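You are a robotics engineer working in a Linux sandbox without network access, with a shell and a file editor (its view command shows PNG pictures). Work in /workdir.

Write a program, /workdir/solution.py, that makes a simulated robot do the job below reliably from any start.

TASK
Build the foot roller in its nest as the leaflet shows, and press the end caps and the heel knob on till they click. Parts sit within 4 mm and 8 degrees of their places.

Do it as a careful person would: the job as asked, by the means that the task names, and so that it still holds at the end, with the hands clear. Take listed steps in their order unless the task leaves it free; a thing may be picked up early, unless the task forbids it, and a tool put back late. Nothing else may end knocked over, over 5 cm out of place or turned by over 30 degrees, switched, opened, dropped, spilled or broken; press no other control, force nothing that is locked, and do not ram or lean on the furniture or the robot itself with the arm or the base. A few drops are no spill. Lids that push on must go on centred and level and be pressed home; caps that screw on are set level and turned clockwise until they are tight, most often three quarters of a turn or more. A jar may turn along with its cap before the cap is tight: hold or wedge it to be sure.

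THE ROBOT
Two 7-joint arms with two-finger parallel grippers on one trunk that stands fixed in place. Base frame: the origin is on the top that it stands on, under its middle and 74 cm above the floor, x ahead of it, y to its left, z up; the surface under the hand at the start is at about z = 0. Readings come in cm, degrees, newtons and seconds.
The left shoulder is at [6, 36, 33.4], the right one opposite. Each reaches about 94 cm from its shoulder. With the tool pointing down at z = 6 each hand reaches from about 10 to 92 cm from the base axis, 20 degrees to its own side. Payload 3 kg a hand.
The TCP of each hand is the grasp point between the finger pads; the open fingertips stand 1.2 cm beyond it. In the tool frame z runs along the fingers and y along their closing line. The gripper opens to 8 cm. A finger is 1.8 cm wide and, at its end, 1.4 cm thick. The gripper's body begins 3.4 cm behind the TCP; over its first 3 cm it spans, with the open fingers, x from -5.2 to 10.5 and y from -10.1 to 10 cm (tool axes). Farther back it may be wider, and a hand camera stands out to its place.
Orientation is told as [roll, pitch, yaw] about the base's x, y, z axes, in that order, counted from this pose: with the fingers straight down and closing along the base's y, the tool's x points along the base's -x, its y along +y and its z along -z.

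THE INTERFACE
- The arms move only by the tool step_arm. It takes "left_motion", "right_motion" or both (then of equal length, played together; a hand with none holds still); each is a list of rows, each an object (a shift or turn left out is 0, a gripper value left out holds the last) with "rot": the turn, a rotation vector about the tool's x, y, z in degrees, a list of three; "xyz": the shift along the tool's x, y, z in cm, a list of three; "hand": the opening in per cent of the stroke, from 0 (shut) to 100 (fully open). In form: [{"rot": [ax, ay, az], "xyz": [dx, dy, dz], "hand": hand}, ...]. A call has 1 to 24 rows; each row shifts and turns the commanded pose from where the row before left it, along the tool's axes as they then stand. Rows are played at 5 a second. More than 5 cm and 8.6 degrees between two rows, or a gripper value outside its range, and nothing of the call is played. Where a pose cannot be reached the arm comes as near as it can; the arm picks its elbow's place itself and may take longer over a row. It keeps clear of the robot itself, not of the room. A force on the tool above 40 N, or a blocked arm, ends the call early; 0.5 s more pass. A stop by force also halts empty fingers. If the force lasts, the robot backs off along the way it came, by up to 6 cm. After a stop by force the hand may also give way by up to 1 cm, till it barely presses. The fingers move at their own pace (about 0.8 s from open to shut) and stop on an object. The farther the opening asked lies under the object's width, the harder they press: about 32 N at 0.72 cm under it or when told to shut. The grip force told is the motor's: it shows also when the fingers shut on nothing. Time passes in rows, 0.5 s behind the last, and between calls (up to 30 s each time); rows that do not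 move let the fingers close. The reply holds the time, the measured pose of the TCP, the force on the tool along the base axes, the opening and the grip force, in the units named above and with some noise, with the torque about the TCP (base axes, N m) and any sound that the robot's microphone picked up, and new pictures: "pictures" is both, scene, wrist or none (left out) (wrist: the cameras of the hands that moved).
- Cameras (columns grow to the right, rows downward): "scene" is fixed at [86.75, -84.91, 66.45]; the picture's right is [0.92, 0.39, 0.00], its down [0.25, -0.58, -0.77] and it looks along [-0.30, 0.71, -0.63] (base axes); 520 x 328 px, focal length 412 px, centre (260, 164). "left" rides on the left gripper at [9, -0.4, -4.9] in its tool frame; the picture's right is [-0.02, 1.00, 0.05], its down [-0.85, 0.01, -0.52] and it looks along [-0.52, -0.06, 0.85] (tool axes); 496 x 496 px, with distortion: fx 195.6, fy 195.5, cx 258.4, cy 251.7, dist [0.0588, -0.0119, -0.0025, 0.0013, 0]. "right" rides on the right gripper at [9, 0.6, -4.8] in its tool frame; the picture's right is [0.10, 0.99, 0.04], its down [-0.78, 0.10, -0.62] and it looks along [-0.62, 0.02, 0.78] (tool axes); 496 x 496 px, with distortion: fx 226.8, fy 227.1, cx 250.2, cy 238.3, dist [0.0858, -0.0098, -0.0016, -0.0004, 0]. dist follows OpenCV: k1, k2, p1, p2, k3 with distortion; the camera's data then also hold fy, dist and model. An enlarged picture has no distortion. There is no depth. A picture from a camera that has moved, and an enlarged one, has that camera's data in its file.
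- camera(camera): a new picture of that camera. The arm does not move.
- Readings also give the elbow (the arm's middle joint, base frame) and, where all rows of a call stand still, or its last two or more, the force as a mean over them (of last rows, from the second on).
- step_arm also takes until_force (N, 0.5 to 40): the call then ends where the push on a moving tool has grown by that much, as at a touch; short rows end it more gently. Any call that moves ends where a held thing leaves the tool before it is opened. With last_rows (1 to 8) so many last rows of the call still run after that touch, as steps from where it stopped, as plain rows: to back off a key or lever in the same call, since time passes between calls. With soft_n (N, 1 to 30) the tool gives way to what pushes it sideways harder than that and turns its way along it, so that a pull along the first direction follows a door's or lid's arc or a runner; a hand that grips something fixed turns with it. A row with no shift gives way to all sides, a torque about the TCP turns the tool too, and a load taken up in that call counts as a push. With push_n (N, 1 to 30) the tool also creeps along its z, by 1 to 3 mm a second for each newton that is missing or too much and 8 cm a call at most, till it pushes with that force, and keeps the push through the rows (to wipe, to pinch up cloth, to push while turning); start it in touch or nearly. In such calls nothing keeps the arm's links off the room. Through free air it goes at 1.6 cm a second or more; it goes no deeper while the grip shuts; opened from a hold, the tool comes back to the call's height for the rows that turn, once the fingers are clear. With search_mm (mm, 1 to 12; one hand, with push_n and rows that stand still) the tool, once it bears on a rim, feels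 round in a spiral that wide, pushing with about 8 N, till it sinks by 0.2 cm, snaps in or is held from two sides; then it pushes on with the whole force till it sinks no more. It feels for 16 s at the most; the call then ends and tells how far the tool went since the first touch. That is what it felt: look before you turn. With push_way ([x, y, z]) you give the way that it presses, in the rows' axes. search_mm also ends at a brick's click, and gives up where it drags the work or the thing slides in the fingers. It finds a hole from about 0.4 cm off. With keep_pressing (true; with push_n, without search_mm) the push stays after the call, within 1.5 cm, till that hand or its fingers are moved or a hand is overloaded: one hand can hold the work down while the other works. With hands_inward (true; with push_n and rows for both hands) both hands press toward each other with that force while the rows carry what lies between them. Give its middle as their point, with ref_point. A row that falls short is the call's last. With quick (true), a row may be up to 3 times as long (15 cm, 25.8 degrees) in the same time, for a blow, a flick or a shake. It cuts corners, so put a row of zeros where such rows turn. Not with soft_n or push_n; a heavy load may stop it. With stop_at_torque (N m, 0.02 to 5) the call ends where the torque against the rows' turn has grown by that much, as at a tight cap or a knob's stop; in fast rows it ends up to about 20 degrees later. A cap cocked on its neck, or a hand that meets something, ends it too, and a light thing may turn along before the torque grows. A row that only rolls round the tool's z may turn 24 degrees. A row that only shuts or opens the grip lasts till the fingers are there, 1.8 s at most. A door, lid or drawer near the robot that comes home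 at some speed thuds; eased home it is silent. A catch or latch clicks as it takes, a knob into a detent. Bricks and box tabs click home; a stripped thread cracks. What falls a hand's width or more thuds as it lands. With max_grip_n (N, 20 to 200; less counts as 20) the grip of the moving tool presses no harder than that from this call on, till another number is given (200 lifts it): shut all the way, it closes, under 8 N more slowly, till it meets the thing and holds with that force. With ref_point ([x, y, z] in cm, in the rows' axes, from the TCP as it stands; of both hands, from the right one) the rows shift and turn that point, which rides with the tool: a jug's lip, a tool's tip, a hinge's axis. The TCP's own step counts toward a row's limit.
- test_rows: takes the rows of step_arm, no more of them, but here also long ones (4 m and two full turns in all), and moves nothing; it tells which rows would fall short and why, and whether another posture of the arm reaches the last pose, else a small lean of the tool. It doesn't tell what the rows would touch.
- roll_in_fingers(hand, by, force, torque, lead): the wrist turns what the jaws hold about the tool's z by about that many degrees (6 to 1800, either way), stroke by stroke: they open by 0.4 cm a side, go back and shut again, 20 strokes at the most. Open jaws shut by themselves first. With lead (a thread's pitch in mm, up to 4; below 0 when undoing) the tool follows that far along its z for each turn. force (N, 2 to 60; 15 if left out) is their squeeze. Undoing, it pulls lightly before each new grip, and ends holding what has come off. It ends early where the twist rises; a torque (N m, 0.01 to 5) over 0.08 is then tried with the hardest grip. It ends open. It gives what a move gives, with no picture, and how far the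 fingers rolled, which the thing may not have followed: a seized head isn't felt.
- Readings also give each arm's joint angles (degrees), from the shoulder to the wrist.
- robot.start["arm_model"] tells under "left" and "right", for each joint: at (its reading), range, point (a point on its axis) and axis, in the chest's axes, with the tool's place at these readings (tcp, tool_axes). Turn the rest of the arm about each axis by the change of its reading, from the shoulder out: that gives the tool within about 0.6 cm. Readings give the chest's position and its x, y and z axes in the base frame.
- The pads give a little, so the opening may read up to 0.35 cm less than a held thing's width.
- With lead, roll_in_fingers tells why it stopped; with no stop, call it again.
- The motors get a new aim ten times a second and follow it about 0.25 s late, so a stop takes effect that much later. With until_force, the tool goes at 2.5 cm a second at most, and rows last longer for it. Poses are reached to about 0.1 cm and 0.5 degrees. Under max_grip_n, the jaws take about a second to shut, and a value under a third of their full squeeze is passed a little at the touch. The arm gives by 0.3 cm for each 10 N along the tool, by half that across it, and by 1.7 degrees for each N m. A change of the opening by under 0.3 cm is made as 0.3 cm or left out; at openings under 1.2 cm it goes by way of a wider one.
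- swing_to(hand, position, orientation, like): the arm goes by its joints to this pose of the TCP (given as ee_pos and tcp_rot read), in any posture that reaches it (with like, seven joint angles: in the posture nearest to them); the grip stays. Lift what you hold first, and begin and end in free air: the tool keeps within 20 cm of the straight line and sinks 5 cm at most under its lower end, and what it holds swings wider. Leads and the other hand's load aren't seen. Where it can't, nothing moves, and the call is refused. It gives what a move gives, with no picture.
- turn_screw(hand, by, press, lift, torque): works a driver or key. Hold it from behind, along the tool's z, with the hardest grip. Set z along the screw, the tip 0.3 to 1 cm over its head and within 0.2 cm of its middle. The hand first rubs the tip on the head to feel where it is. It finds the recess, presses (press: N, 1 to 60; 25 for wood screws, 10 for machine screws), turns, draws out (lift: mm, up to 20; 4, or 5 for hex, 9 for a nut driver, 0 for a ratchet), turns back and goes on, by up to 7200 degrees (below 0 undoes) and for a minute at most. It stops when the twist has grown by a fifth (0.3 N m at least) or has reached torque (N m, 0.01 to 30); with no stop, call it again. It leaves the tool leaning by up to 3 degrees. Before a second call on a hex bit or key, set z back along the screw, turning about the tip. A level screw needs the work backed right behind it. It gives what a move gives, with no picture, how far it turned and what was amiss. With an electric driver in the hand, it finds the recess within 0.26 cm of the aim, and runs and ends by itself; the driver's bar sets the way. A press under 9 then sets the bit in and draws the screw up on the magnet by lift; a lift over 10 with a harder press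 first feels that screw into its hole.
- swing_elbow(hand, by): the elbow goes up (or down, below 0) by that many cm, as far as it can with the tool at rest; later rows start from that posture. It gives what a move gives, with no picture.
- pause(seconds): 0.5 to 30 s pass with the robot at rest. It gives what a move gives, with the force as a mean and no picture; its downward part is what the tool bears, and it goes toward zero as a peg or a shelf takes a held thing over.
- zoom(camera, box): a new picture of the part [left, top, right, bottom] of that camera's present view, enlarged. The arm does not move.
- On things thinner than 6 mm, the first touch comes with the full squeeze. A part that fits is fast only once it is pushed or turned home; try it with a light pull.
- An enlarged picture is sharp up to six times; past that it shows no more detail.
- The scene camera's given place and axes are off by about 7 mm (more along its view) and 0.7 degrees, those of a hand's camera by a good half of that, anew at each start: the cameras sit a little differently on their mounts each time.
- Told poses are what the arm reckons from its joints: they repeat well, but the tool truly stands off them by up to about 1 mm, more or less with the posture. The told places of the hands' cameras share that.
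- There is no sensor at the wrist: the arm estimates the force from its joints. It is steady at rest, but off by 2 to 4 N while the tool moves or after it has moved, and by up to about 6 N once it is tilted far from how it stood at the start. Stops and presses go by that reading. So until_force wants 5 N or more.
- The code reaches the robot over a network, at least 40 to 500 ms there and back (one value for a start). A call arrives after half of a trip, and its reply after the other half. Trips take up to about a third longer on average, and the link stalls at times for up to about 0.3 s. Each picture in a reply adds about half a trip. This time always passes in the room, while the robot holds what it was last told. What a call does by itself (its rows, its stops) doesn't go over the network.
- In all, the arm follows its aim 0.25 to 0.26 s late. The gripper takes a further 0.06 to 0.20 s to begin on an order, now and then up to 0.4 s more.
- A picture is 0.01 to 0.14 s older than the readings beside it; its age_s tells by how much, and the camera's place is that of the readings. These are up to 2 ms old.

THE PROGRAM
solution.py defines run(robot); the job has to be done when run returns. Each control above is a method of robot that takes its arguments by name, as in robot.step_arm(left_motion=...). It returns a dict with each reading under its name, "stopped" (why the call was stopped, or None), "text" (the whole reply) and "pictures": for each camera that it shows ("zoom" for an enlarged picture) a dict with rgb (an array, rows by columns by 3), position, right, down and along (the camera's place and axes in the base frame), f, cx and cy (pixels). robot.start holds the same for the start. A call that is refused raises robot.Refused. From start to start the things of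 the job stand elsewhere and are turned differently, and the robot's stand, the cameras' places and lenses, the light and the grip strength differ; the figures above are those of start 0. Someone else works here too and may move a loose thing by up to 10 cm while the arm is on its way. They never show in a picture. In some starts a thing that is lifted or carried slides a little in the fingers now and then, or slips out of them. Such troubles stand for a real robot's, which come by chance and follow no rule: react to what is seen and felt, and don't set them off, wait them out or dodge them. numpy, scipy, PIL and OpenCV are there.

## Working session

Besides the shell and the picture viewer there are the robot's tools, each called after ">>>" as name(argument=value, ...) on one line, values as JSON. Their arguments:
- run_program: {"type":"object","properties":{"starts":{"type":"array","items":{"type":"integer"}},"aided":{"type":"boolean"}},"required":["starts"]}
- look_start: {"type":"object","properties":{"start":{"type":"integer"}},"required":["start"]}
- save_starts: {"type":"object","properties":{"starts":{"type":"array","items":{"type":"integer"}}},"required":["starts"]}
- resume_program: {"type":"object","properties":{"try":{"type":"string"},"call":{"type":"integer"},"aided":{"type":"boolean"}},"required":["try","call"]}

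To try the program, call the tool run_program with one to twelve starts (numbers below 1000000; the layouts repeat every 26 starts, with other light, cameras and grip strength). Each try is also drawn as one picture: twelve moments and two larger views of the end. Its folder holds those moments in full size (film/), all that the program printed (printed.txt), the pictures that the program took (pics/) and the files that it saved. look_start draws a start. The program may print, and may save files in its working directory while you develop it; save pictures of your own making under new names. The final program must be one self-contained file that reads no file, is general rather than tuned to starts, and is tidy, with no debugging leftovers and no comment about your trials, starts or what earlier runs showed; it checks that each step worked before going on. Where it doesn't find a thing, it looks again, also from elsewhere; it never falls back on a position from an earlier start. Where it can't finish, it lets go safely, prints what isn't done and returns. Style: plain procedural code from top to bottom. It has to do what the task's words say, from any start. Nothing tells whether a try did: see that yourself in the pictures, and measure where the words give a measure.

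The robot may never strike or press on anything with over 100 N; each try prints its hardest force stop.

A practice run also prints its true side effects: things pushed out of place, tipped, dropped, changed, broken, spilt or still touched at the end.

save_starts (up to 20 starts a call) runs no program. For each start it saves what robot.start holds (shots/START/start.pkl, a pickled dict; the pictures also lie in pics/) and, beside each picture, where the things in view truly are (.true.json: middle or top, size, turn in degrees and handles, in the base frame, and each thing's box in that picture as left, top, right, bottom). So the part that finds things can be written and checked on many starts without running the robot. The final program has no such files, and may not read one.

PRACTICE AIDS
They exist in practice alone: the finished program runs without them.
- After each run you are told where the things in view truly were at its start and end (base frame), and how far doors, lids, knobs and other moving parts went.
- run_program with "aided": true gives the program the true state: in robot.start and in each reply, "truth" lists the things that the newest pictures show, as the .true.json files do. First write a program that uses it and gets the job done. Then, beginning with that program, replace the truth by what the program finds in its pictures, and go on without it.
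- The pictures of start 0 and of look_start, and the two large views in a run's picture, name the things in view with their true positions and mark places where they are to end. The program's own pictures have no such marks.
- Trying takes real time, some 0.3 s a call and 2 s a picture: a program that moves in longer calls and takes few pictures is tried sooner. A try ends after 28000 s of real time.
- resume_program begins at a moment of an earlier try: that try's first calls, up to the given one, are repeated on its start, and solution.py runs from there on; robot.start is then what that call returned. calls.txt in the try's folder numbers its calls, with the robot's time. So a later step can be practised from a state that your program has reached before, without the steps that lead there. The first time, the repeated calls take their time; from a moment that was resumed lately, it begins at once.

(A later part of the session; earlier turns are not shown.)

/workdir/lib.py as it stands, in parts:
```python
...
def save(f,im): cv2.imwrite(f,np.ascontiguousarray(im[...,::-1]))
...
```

View /tmp/sheet21.png

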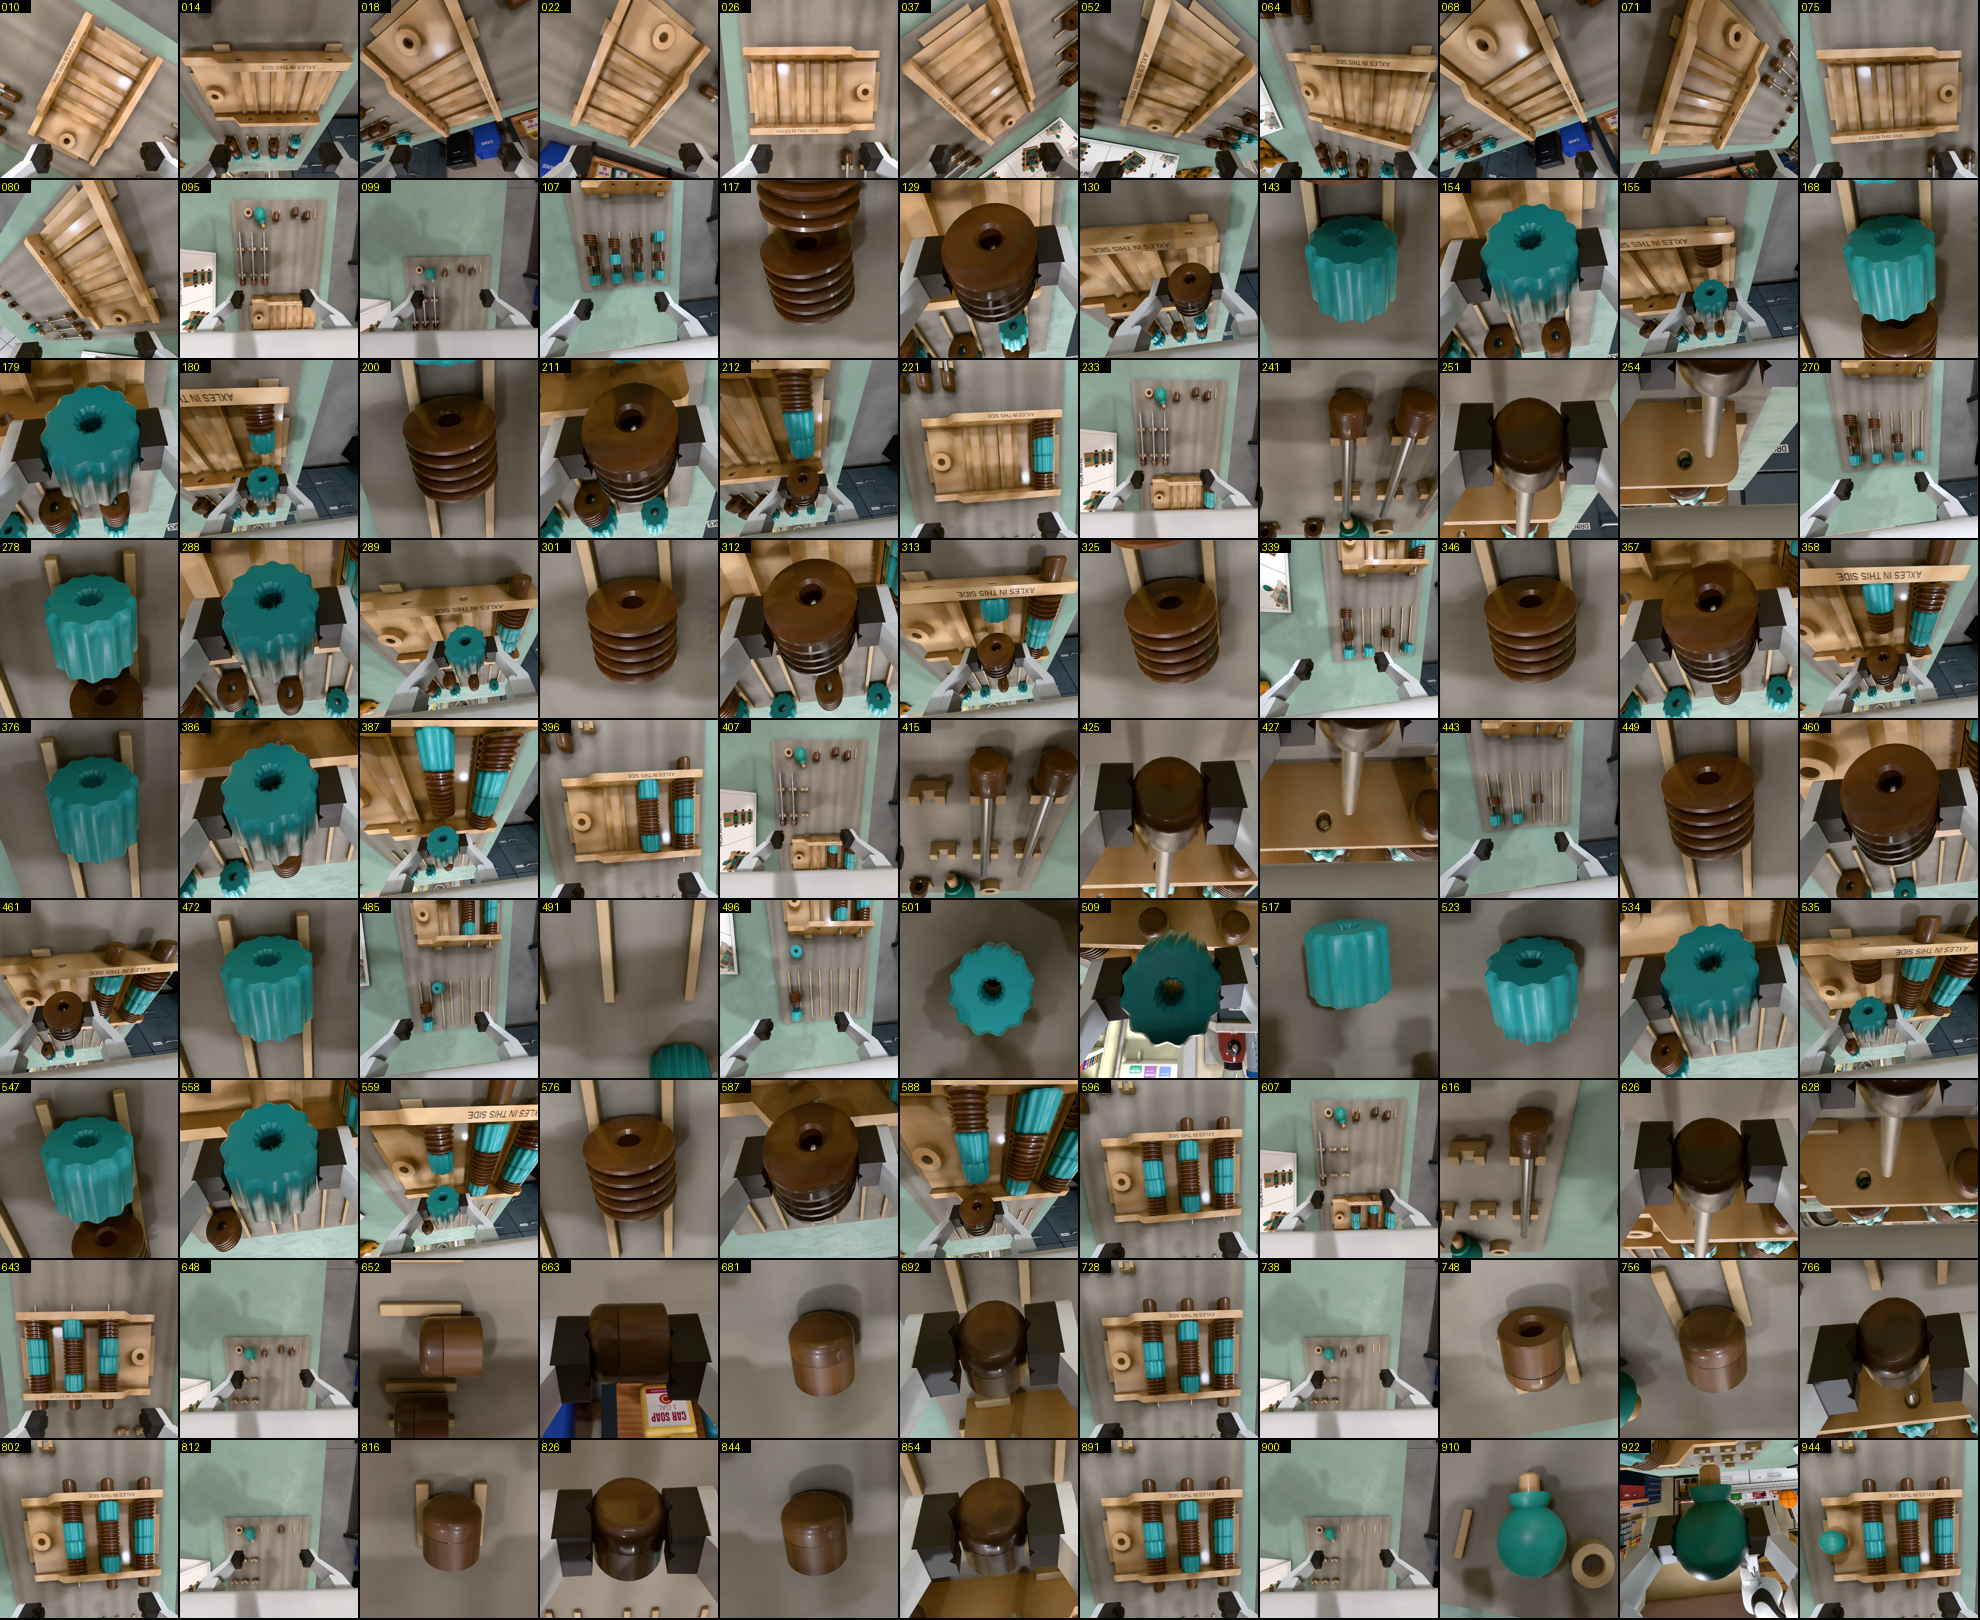

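View /tmp/sheet22.png

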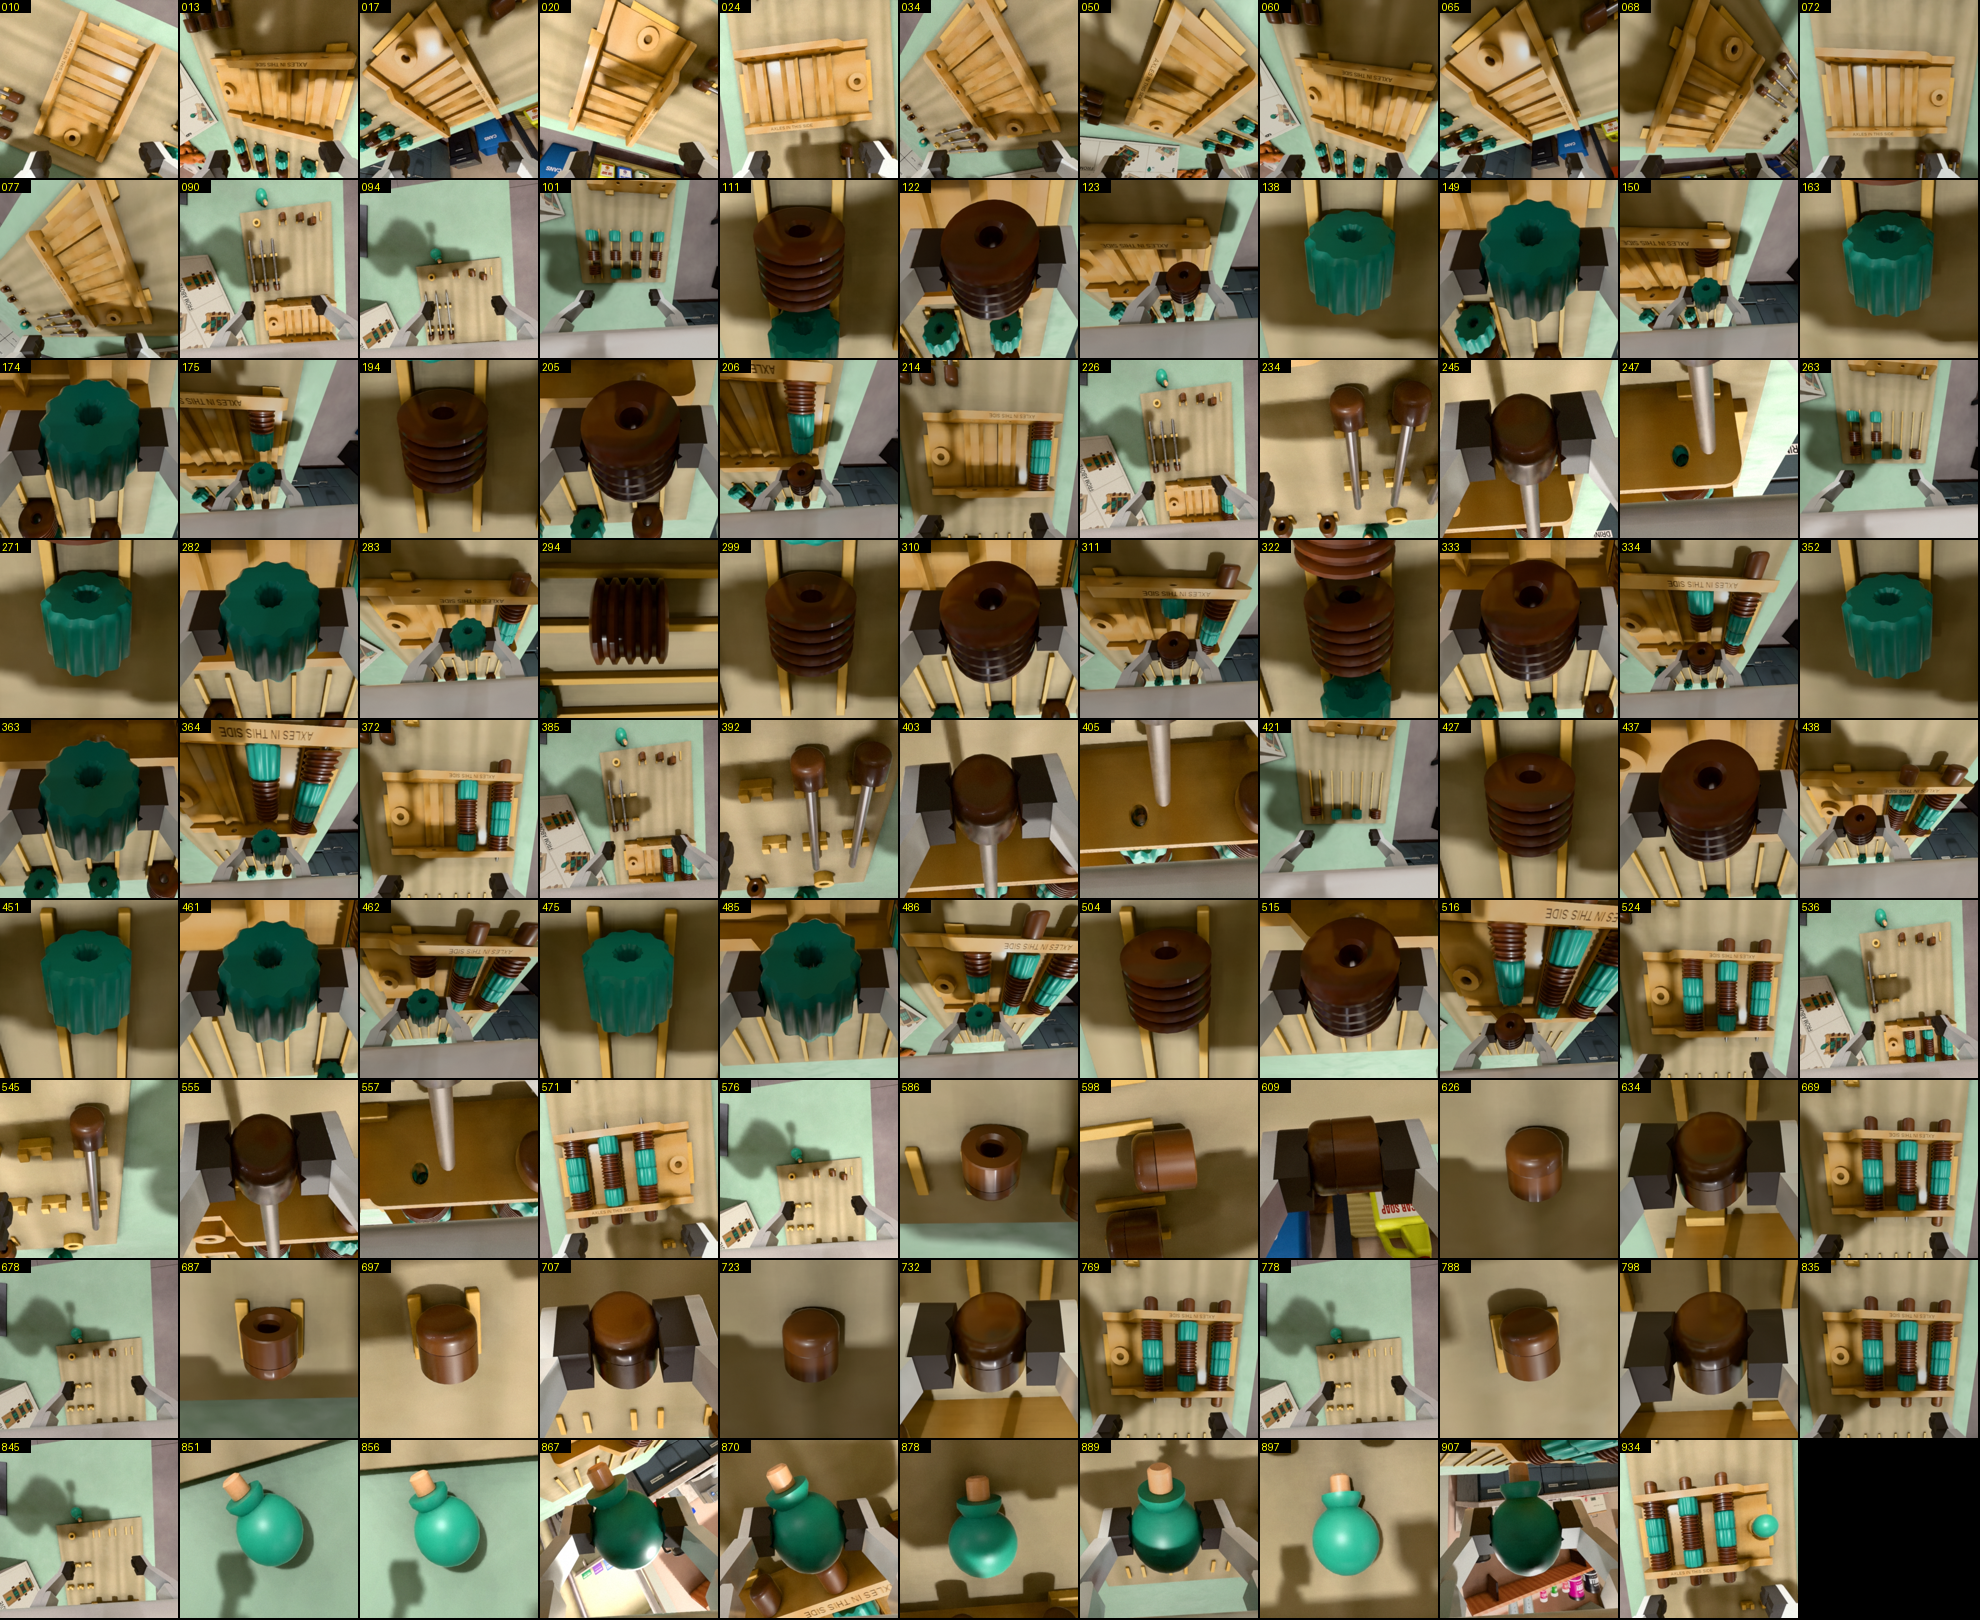

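```bash
cd /workdir && sed -n 335,362p solution.py; for d in runs/045*; do echo $d $(grep pause $d/calls.txt | tr '\n' ';'); done; python3 -c "
from PIL import Image, ImageDraw
import glob,os
for s in (20,23,24,25,208,212,222,224):
    fs=sorted(glob.glob(f'runs/045_start{s}/pics/*zoom.png'),key=lambda p:int(os.path.basename(p).split('_')[0]))
    calls=[l.split() for l in open(f'runs/045_start{s}/calls.txt')]
    marks=[];p=False
    for c in calls:
        if c[3]=='pause': p=True
        if c[3]=='zoom': marks.append(p); p=False
    fs=fs[12:];marks=marks[12:]
    W=Image.new('RGB',(130*12,130*7))
    for i,f in enumerate(fs):
        im=Image.open(f).convert('RGB'); im.thumbnail((128,128)); d=ImageDraw.Draw(im); d.rectangle((0,0,30,12),fill=0); d.text((2,1),os.path.basename(f).split('_')[0],fill=(255,255,0))
        if marks[i]: d.rectangle((0,0,127,127),outline=(255,0,0),width=4)
        W.paste(im,(130*(i%12),130*(i//12)))
    W.save(f'/tmp/sheet{s}.png')
"
```

```text
def rows_along(hand, poses):
    return [{"xyz": ((place - start) @ stand).tolist(), "rot": twist(stand, axes).tolist()}
            for (start, stand), (place, axes) in zip([ORDERED[hand]] + poses, poses)]


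def between(first, last, share):
    return first[0] + share * (last[0] - first[0]), first[1] @ turn(twist(first[1], last[1]), share)


def line_to(hand, place, axes, count):
    return [between(ORDERED[hand], (place, axes), (i + 1) / count) for i in range(count)]


def play(robot, ways, **options):
    """Moves one hand or both through their poses, one pose a row; tells whether nothing stopped them."""
    rows = {hand + "_motion": rows_along(hand, way) for hand, way in ways.items()}
    stopped = note(robot.step_arm(**rows, **options))["stopped"]
    if stopped and "force" not in stopped:
        note(dict(robot.pause(seconds=1), stopped=stopped))
    ORDERED.update({hand: pose(hand) if stopped else way[-1] for hand, way in ways.items()})
    return not stopped


def glide(robot, hand, place, axes=None, step=2.0, **options):
    """A short straight move, by step each row; tells whether the tool got there."""
    start, stand = ORDERED[hand]
    axes = stand if axes is None else axes
runs/045_start20 776 1531.6 s pause;
runs/045_start208 780 1379.3 s pause;
runs/045_start21 286 635.6 s pause;426 945.9 s pause;859 1887.0 s pause;
runs/045_start212
runs/045_start22 849 1551.0 s pause;
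runs/045_start222
runs/045_start224
runs/045_start23 754 1481.0 s pause;
runs/045_start24 159 317.9 s pause;
runs/045_start25
```

View /tmp/sheet20.png

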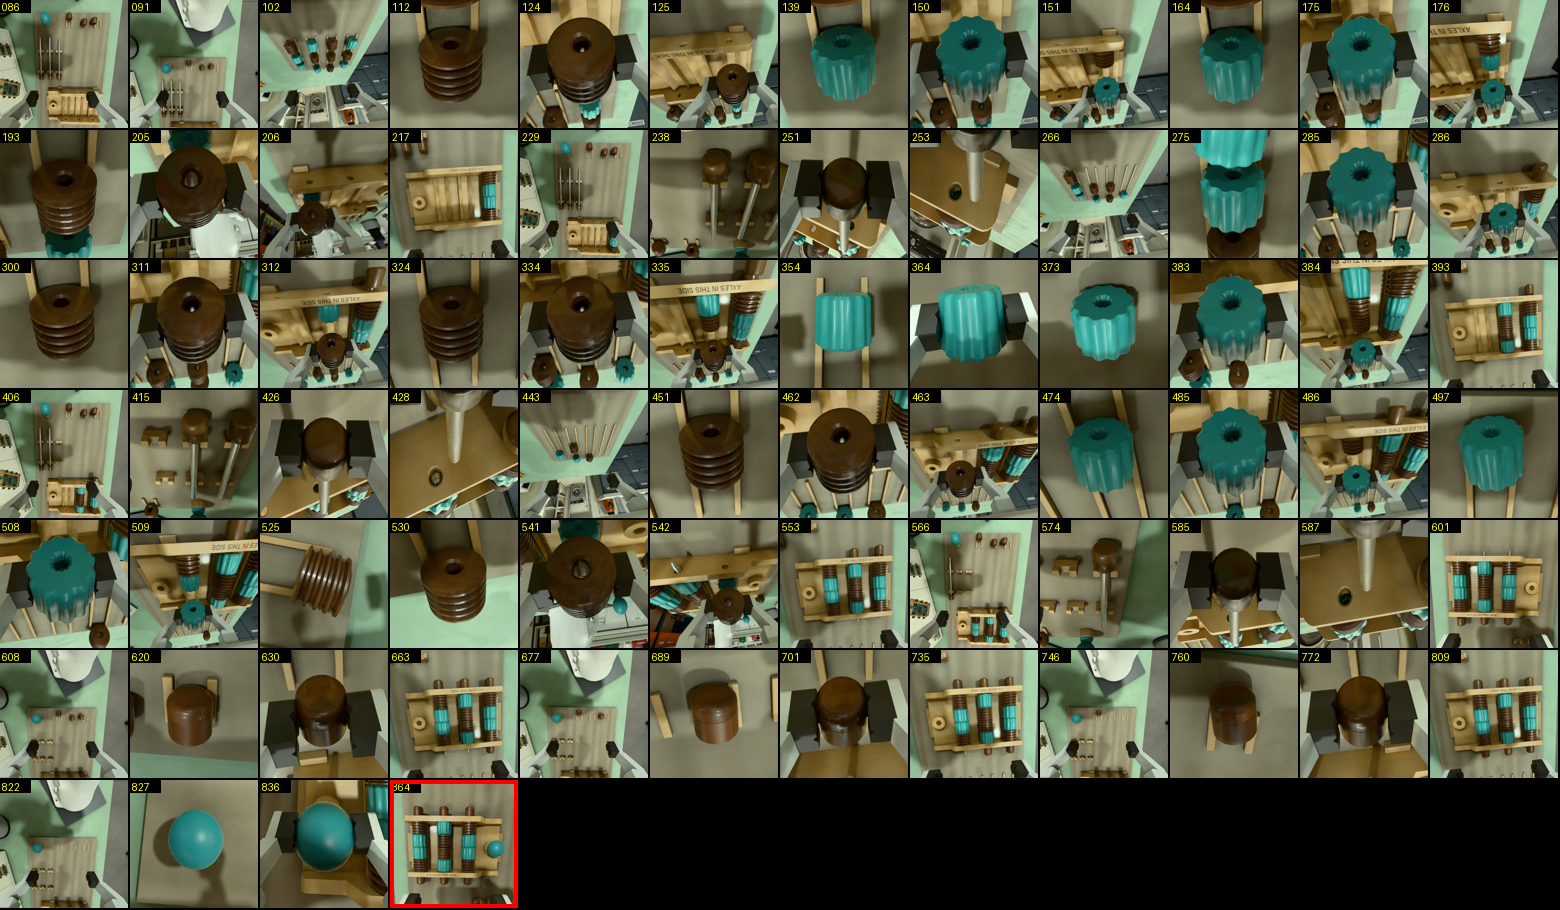

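View /tmp/sheet23.png

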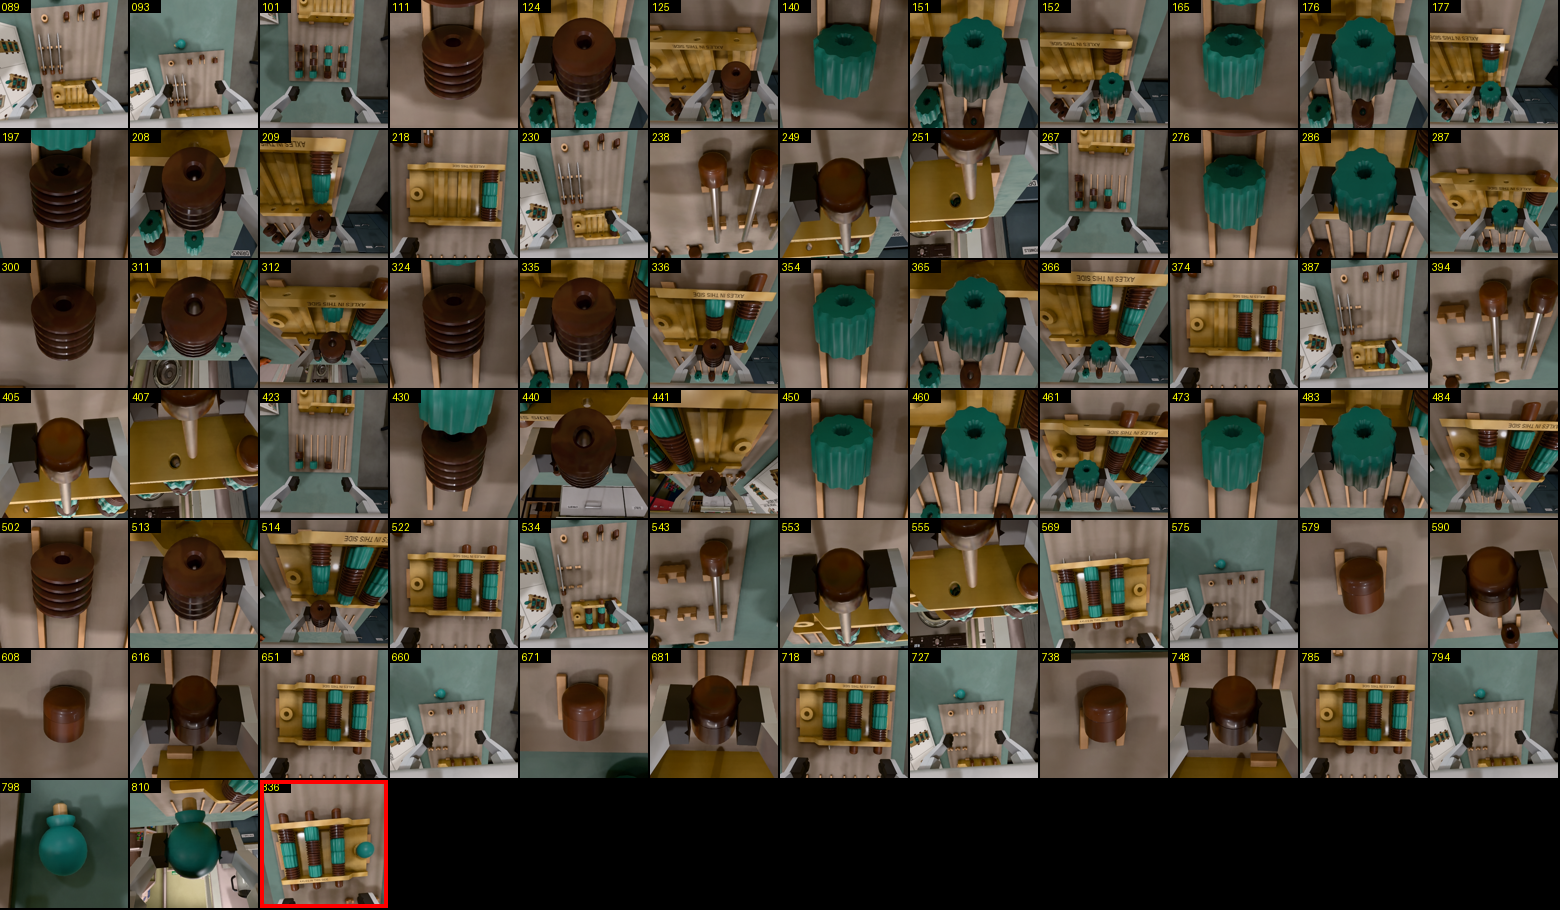

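View /tmp/sheet24.png

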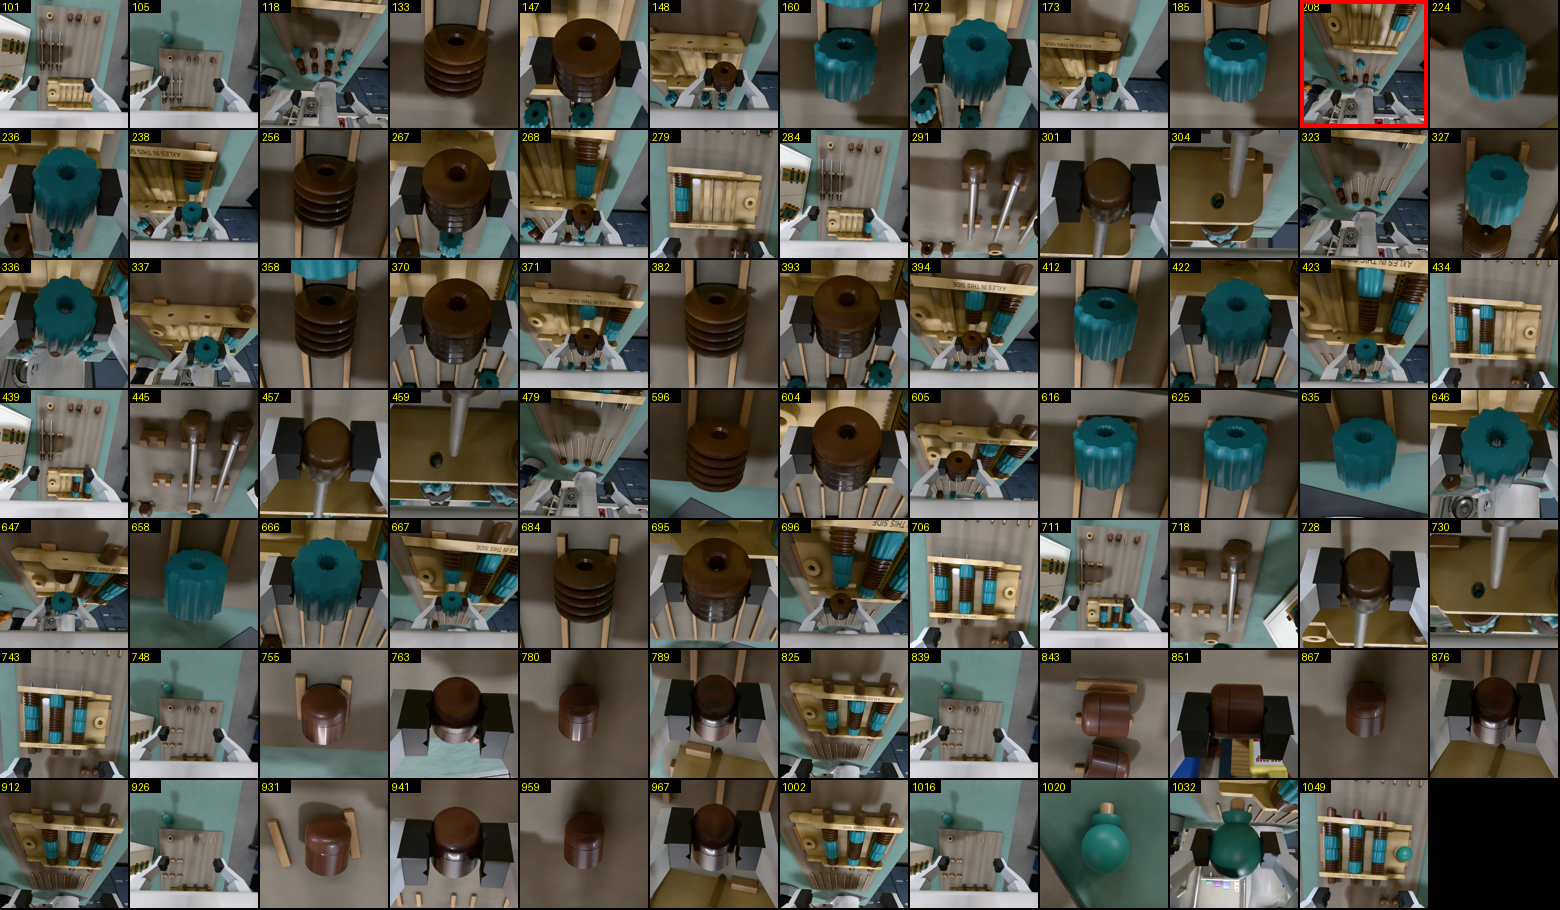

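View /tmp/sheet208.png

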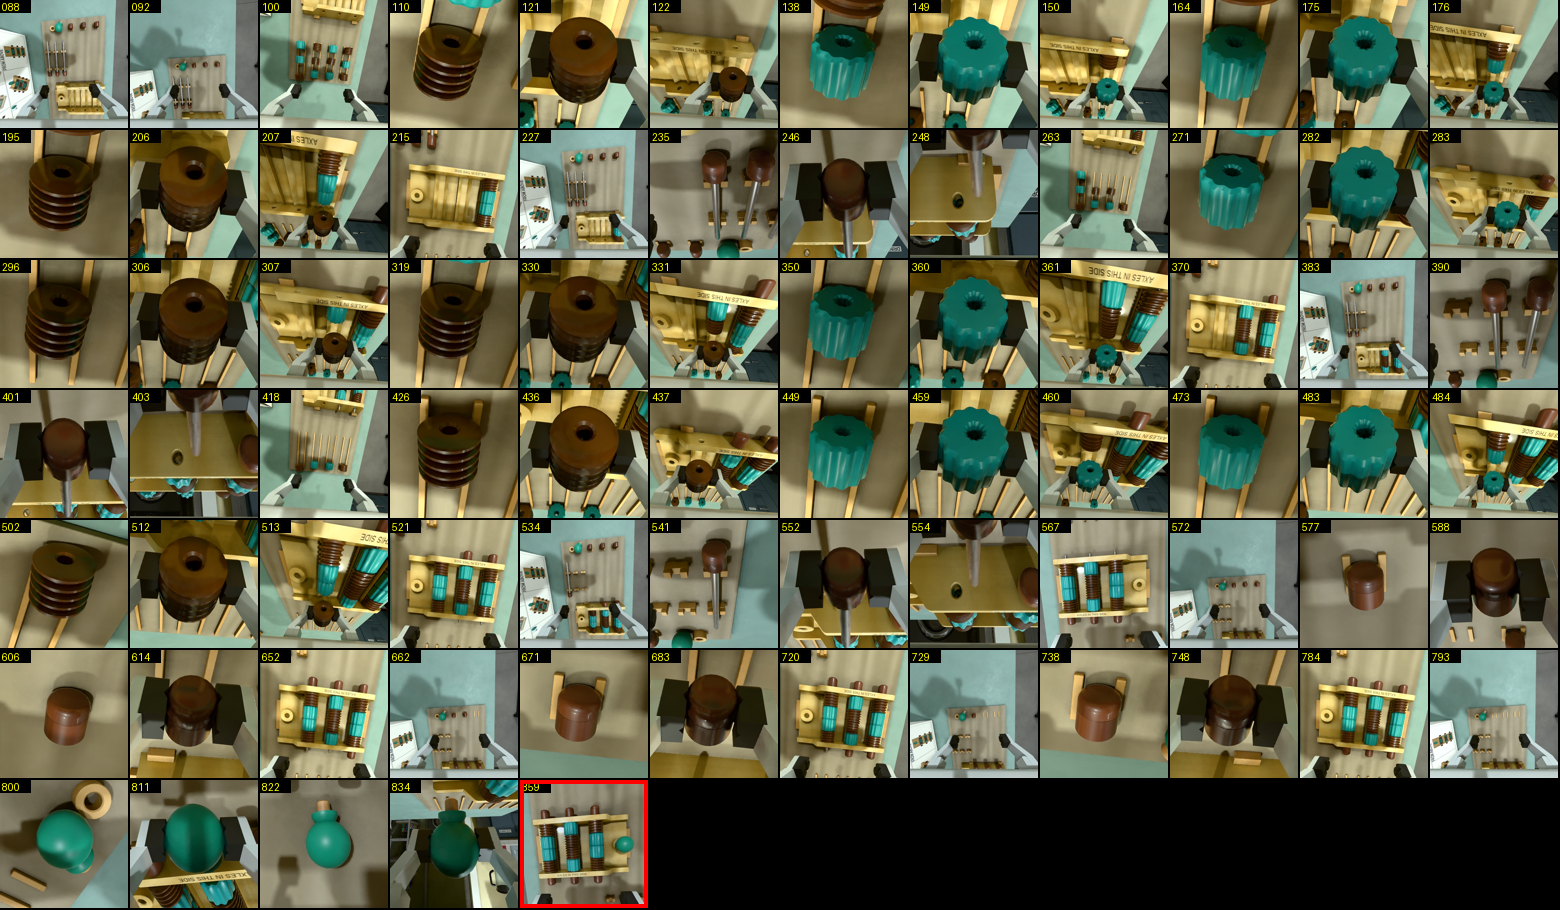

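```bash
cd /workdir && cmp solution.py runs/045_start20/solution.py && echo "solution.py = version of run 045"; for p in "20 776" "208 780" "21 859" "22 849" "23 754"; do set -- $p; echo "start $1: $(sed -n "$(($2-5)),$(($2+3))p" runs/045_start$1/calls.txt | awk '{print $2,$4}' | tr '\n' ';')"; done; grep -h -i "stop" runs/044*/printed.txt | grep -v -i "force" | sed 's/^[0-9. ]*//' | cut -c1-170 | sort | uniq -c | sort -rn | head -12
```

```text
solution.py = version of run 045
start 20: 1514.2 step_arm;1514.4 zoom;1516.1 step_arm;1518.7 step_arm;1529.8 step_arm;1531.6 pause;1532.5 step_arm;1533.4 step_arm;1534.3 step_arm;
start 208: 1370.4 swing_elbow;1370.5 zoom;1372.1 step_arm;1374.7 step_arm;1377.7 step_arm;1379.3 pause;1380.1 step_arm;1380.9 step_arm;1381.6 step_arm;
start 21: 1869.9 swing_elbow;1870.3 zoom;1872.5 step_arm;1875.2 step_arm;1885.0 step_arm;1887.0 pause;1888.3 step_arm;1889.4 step_arm;1890.6 step_arm;
start 22: 1541.1 step_arm;1541.2 zoom;1542.9 step_arm;1545.5 step_arm;1549.5 step_arm;1551.0 pause;1551.8 step_arm;1552.7 step_arm;1553.4 step_arm;
start 23: 1470.1 swing_elbow;1470.3 zoom;1472.2 step_arm;1474.8 step_arm;1479.2 step_arm;1481.0 pause;1481.9 step_arm;1482.9 step_arm;1483.8 step_arm;
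```

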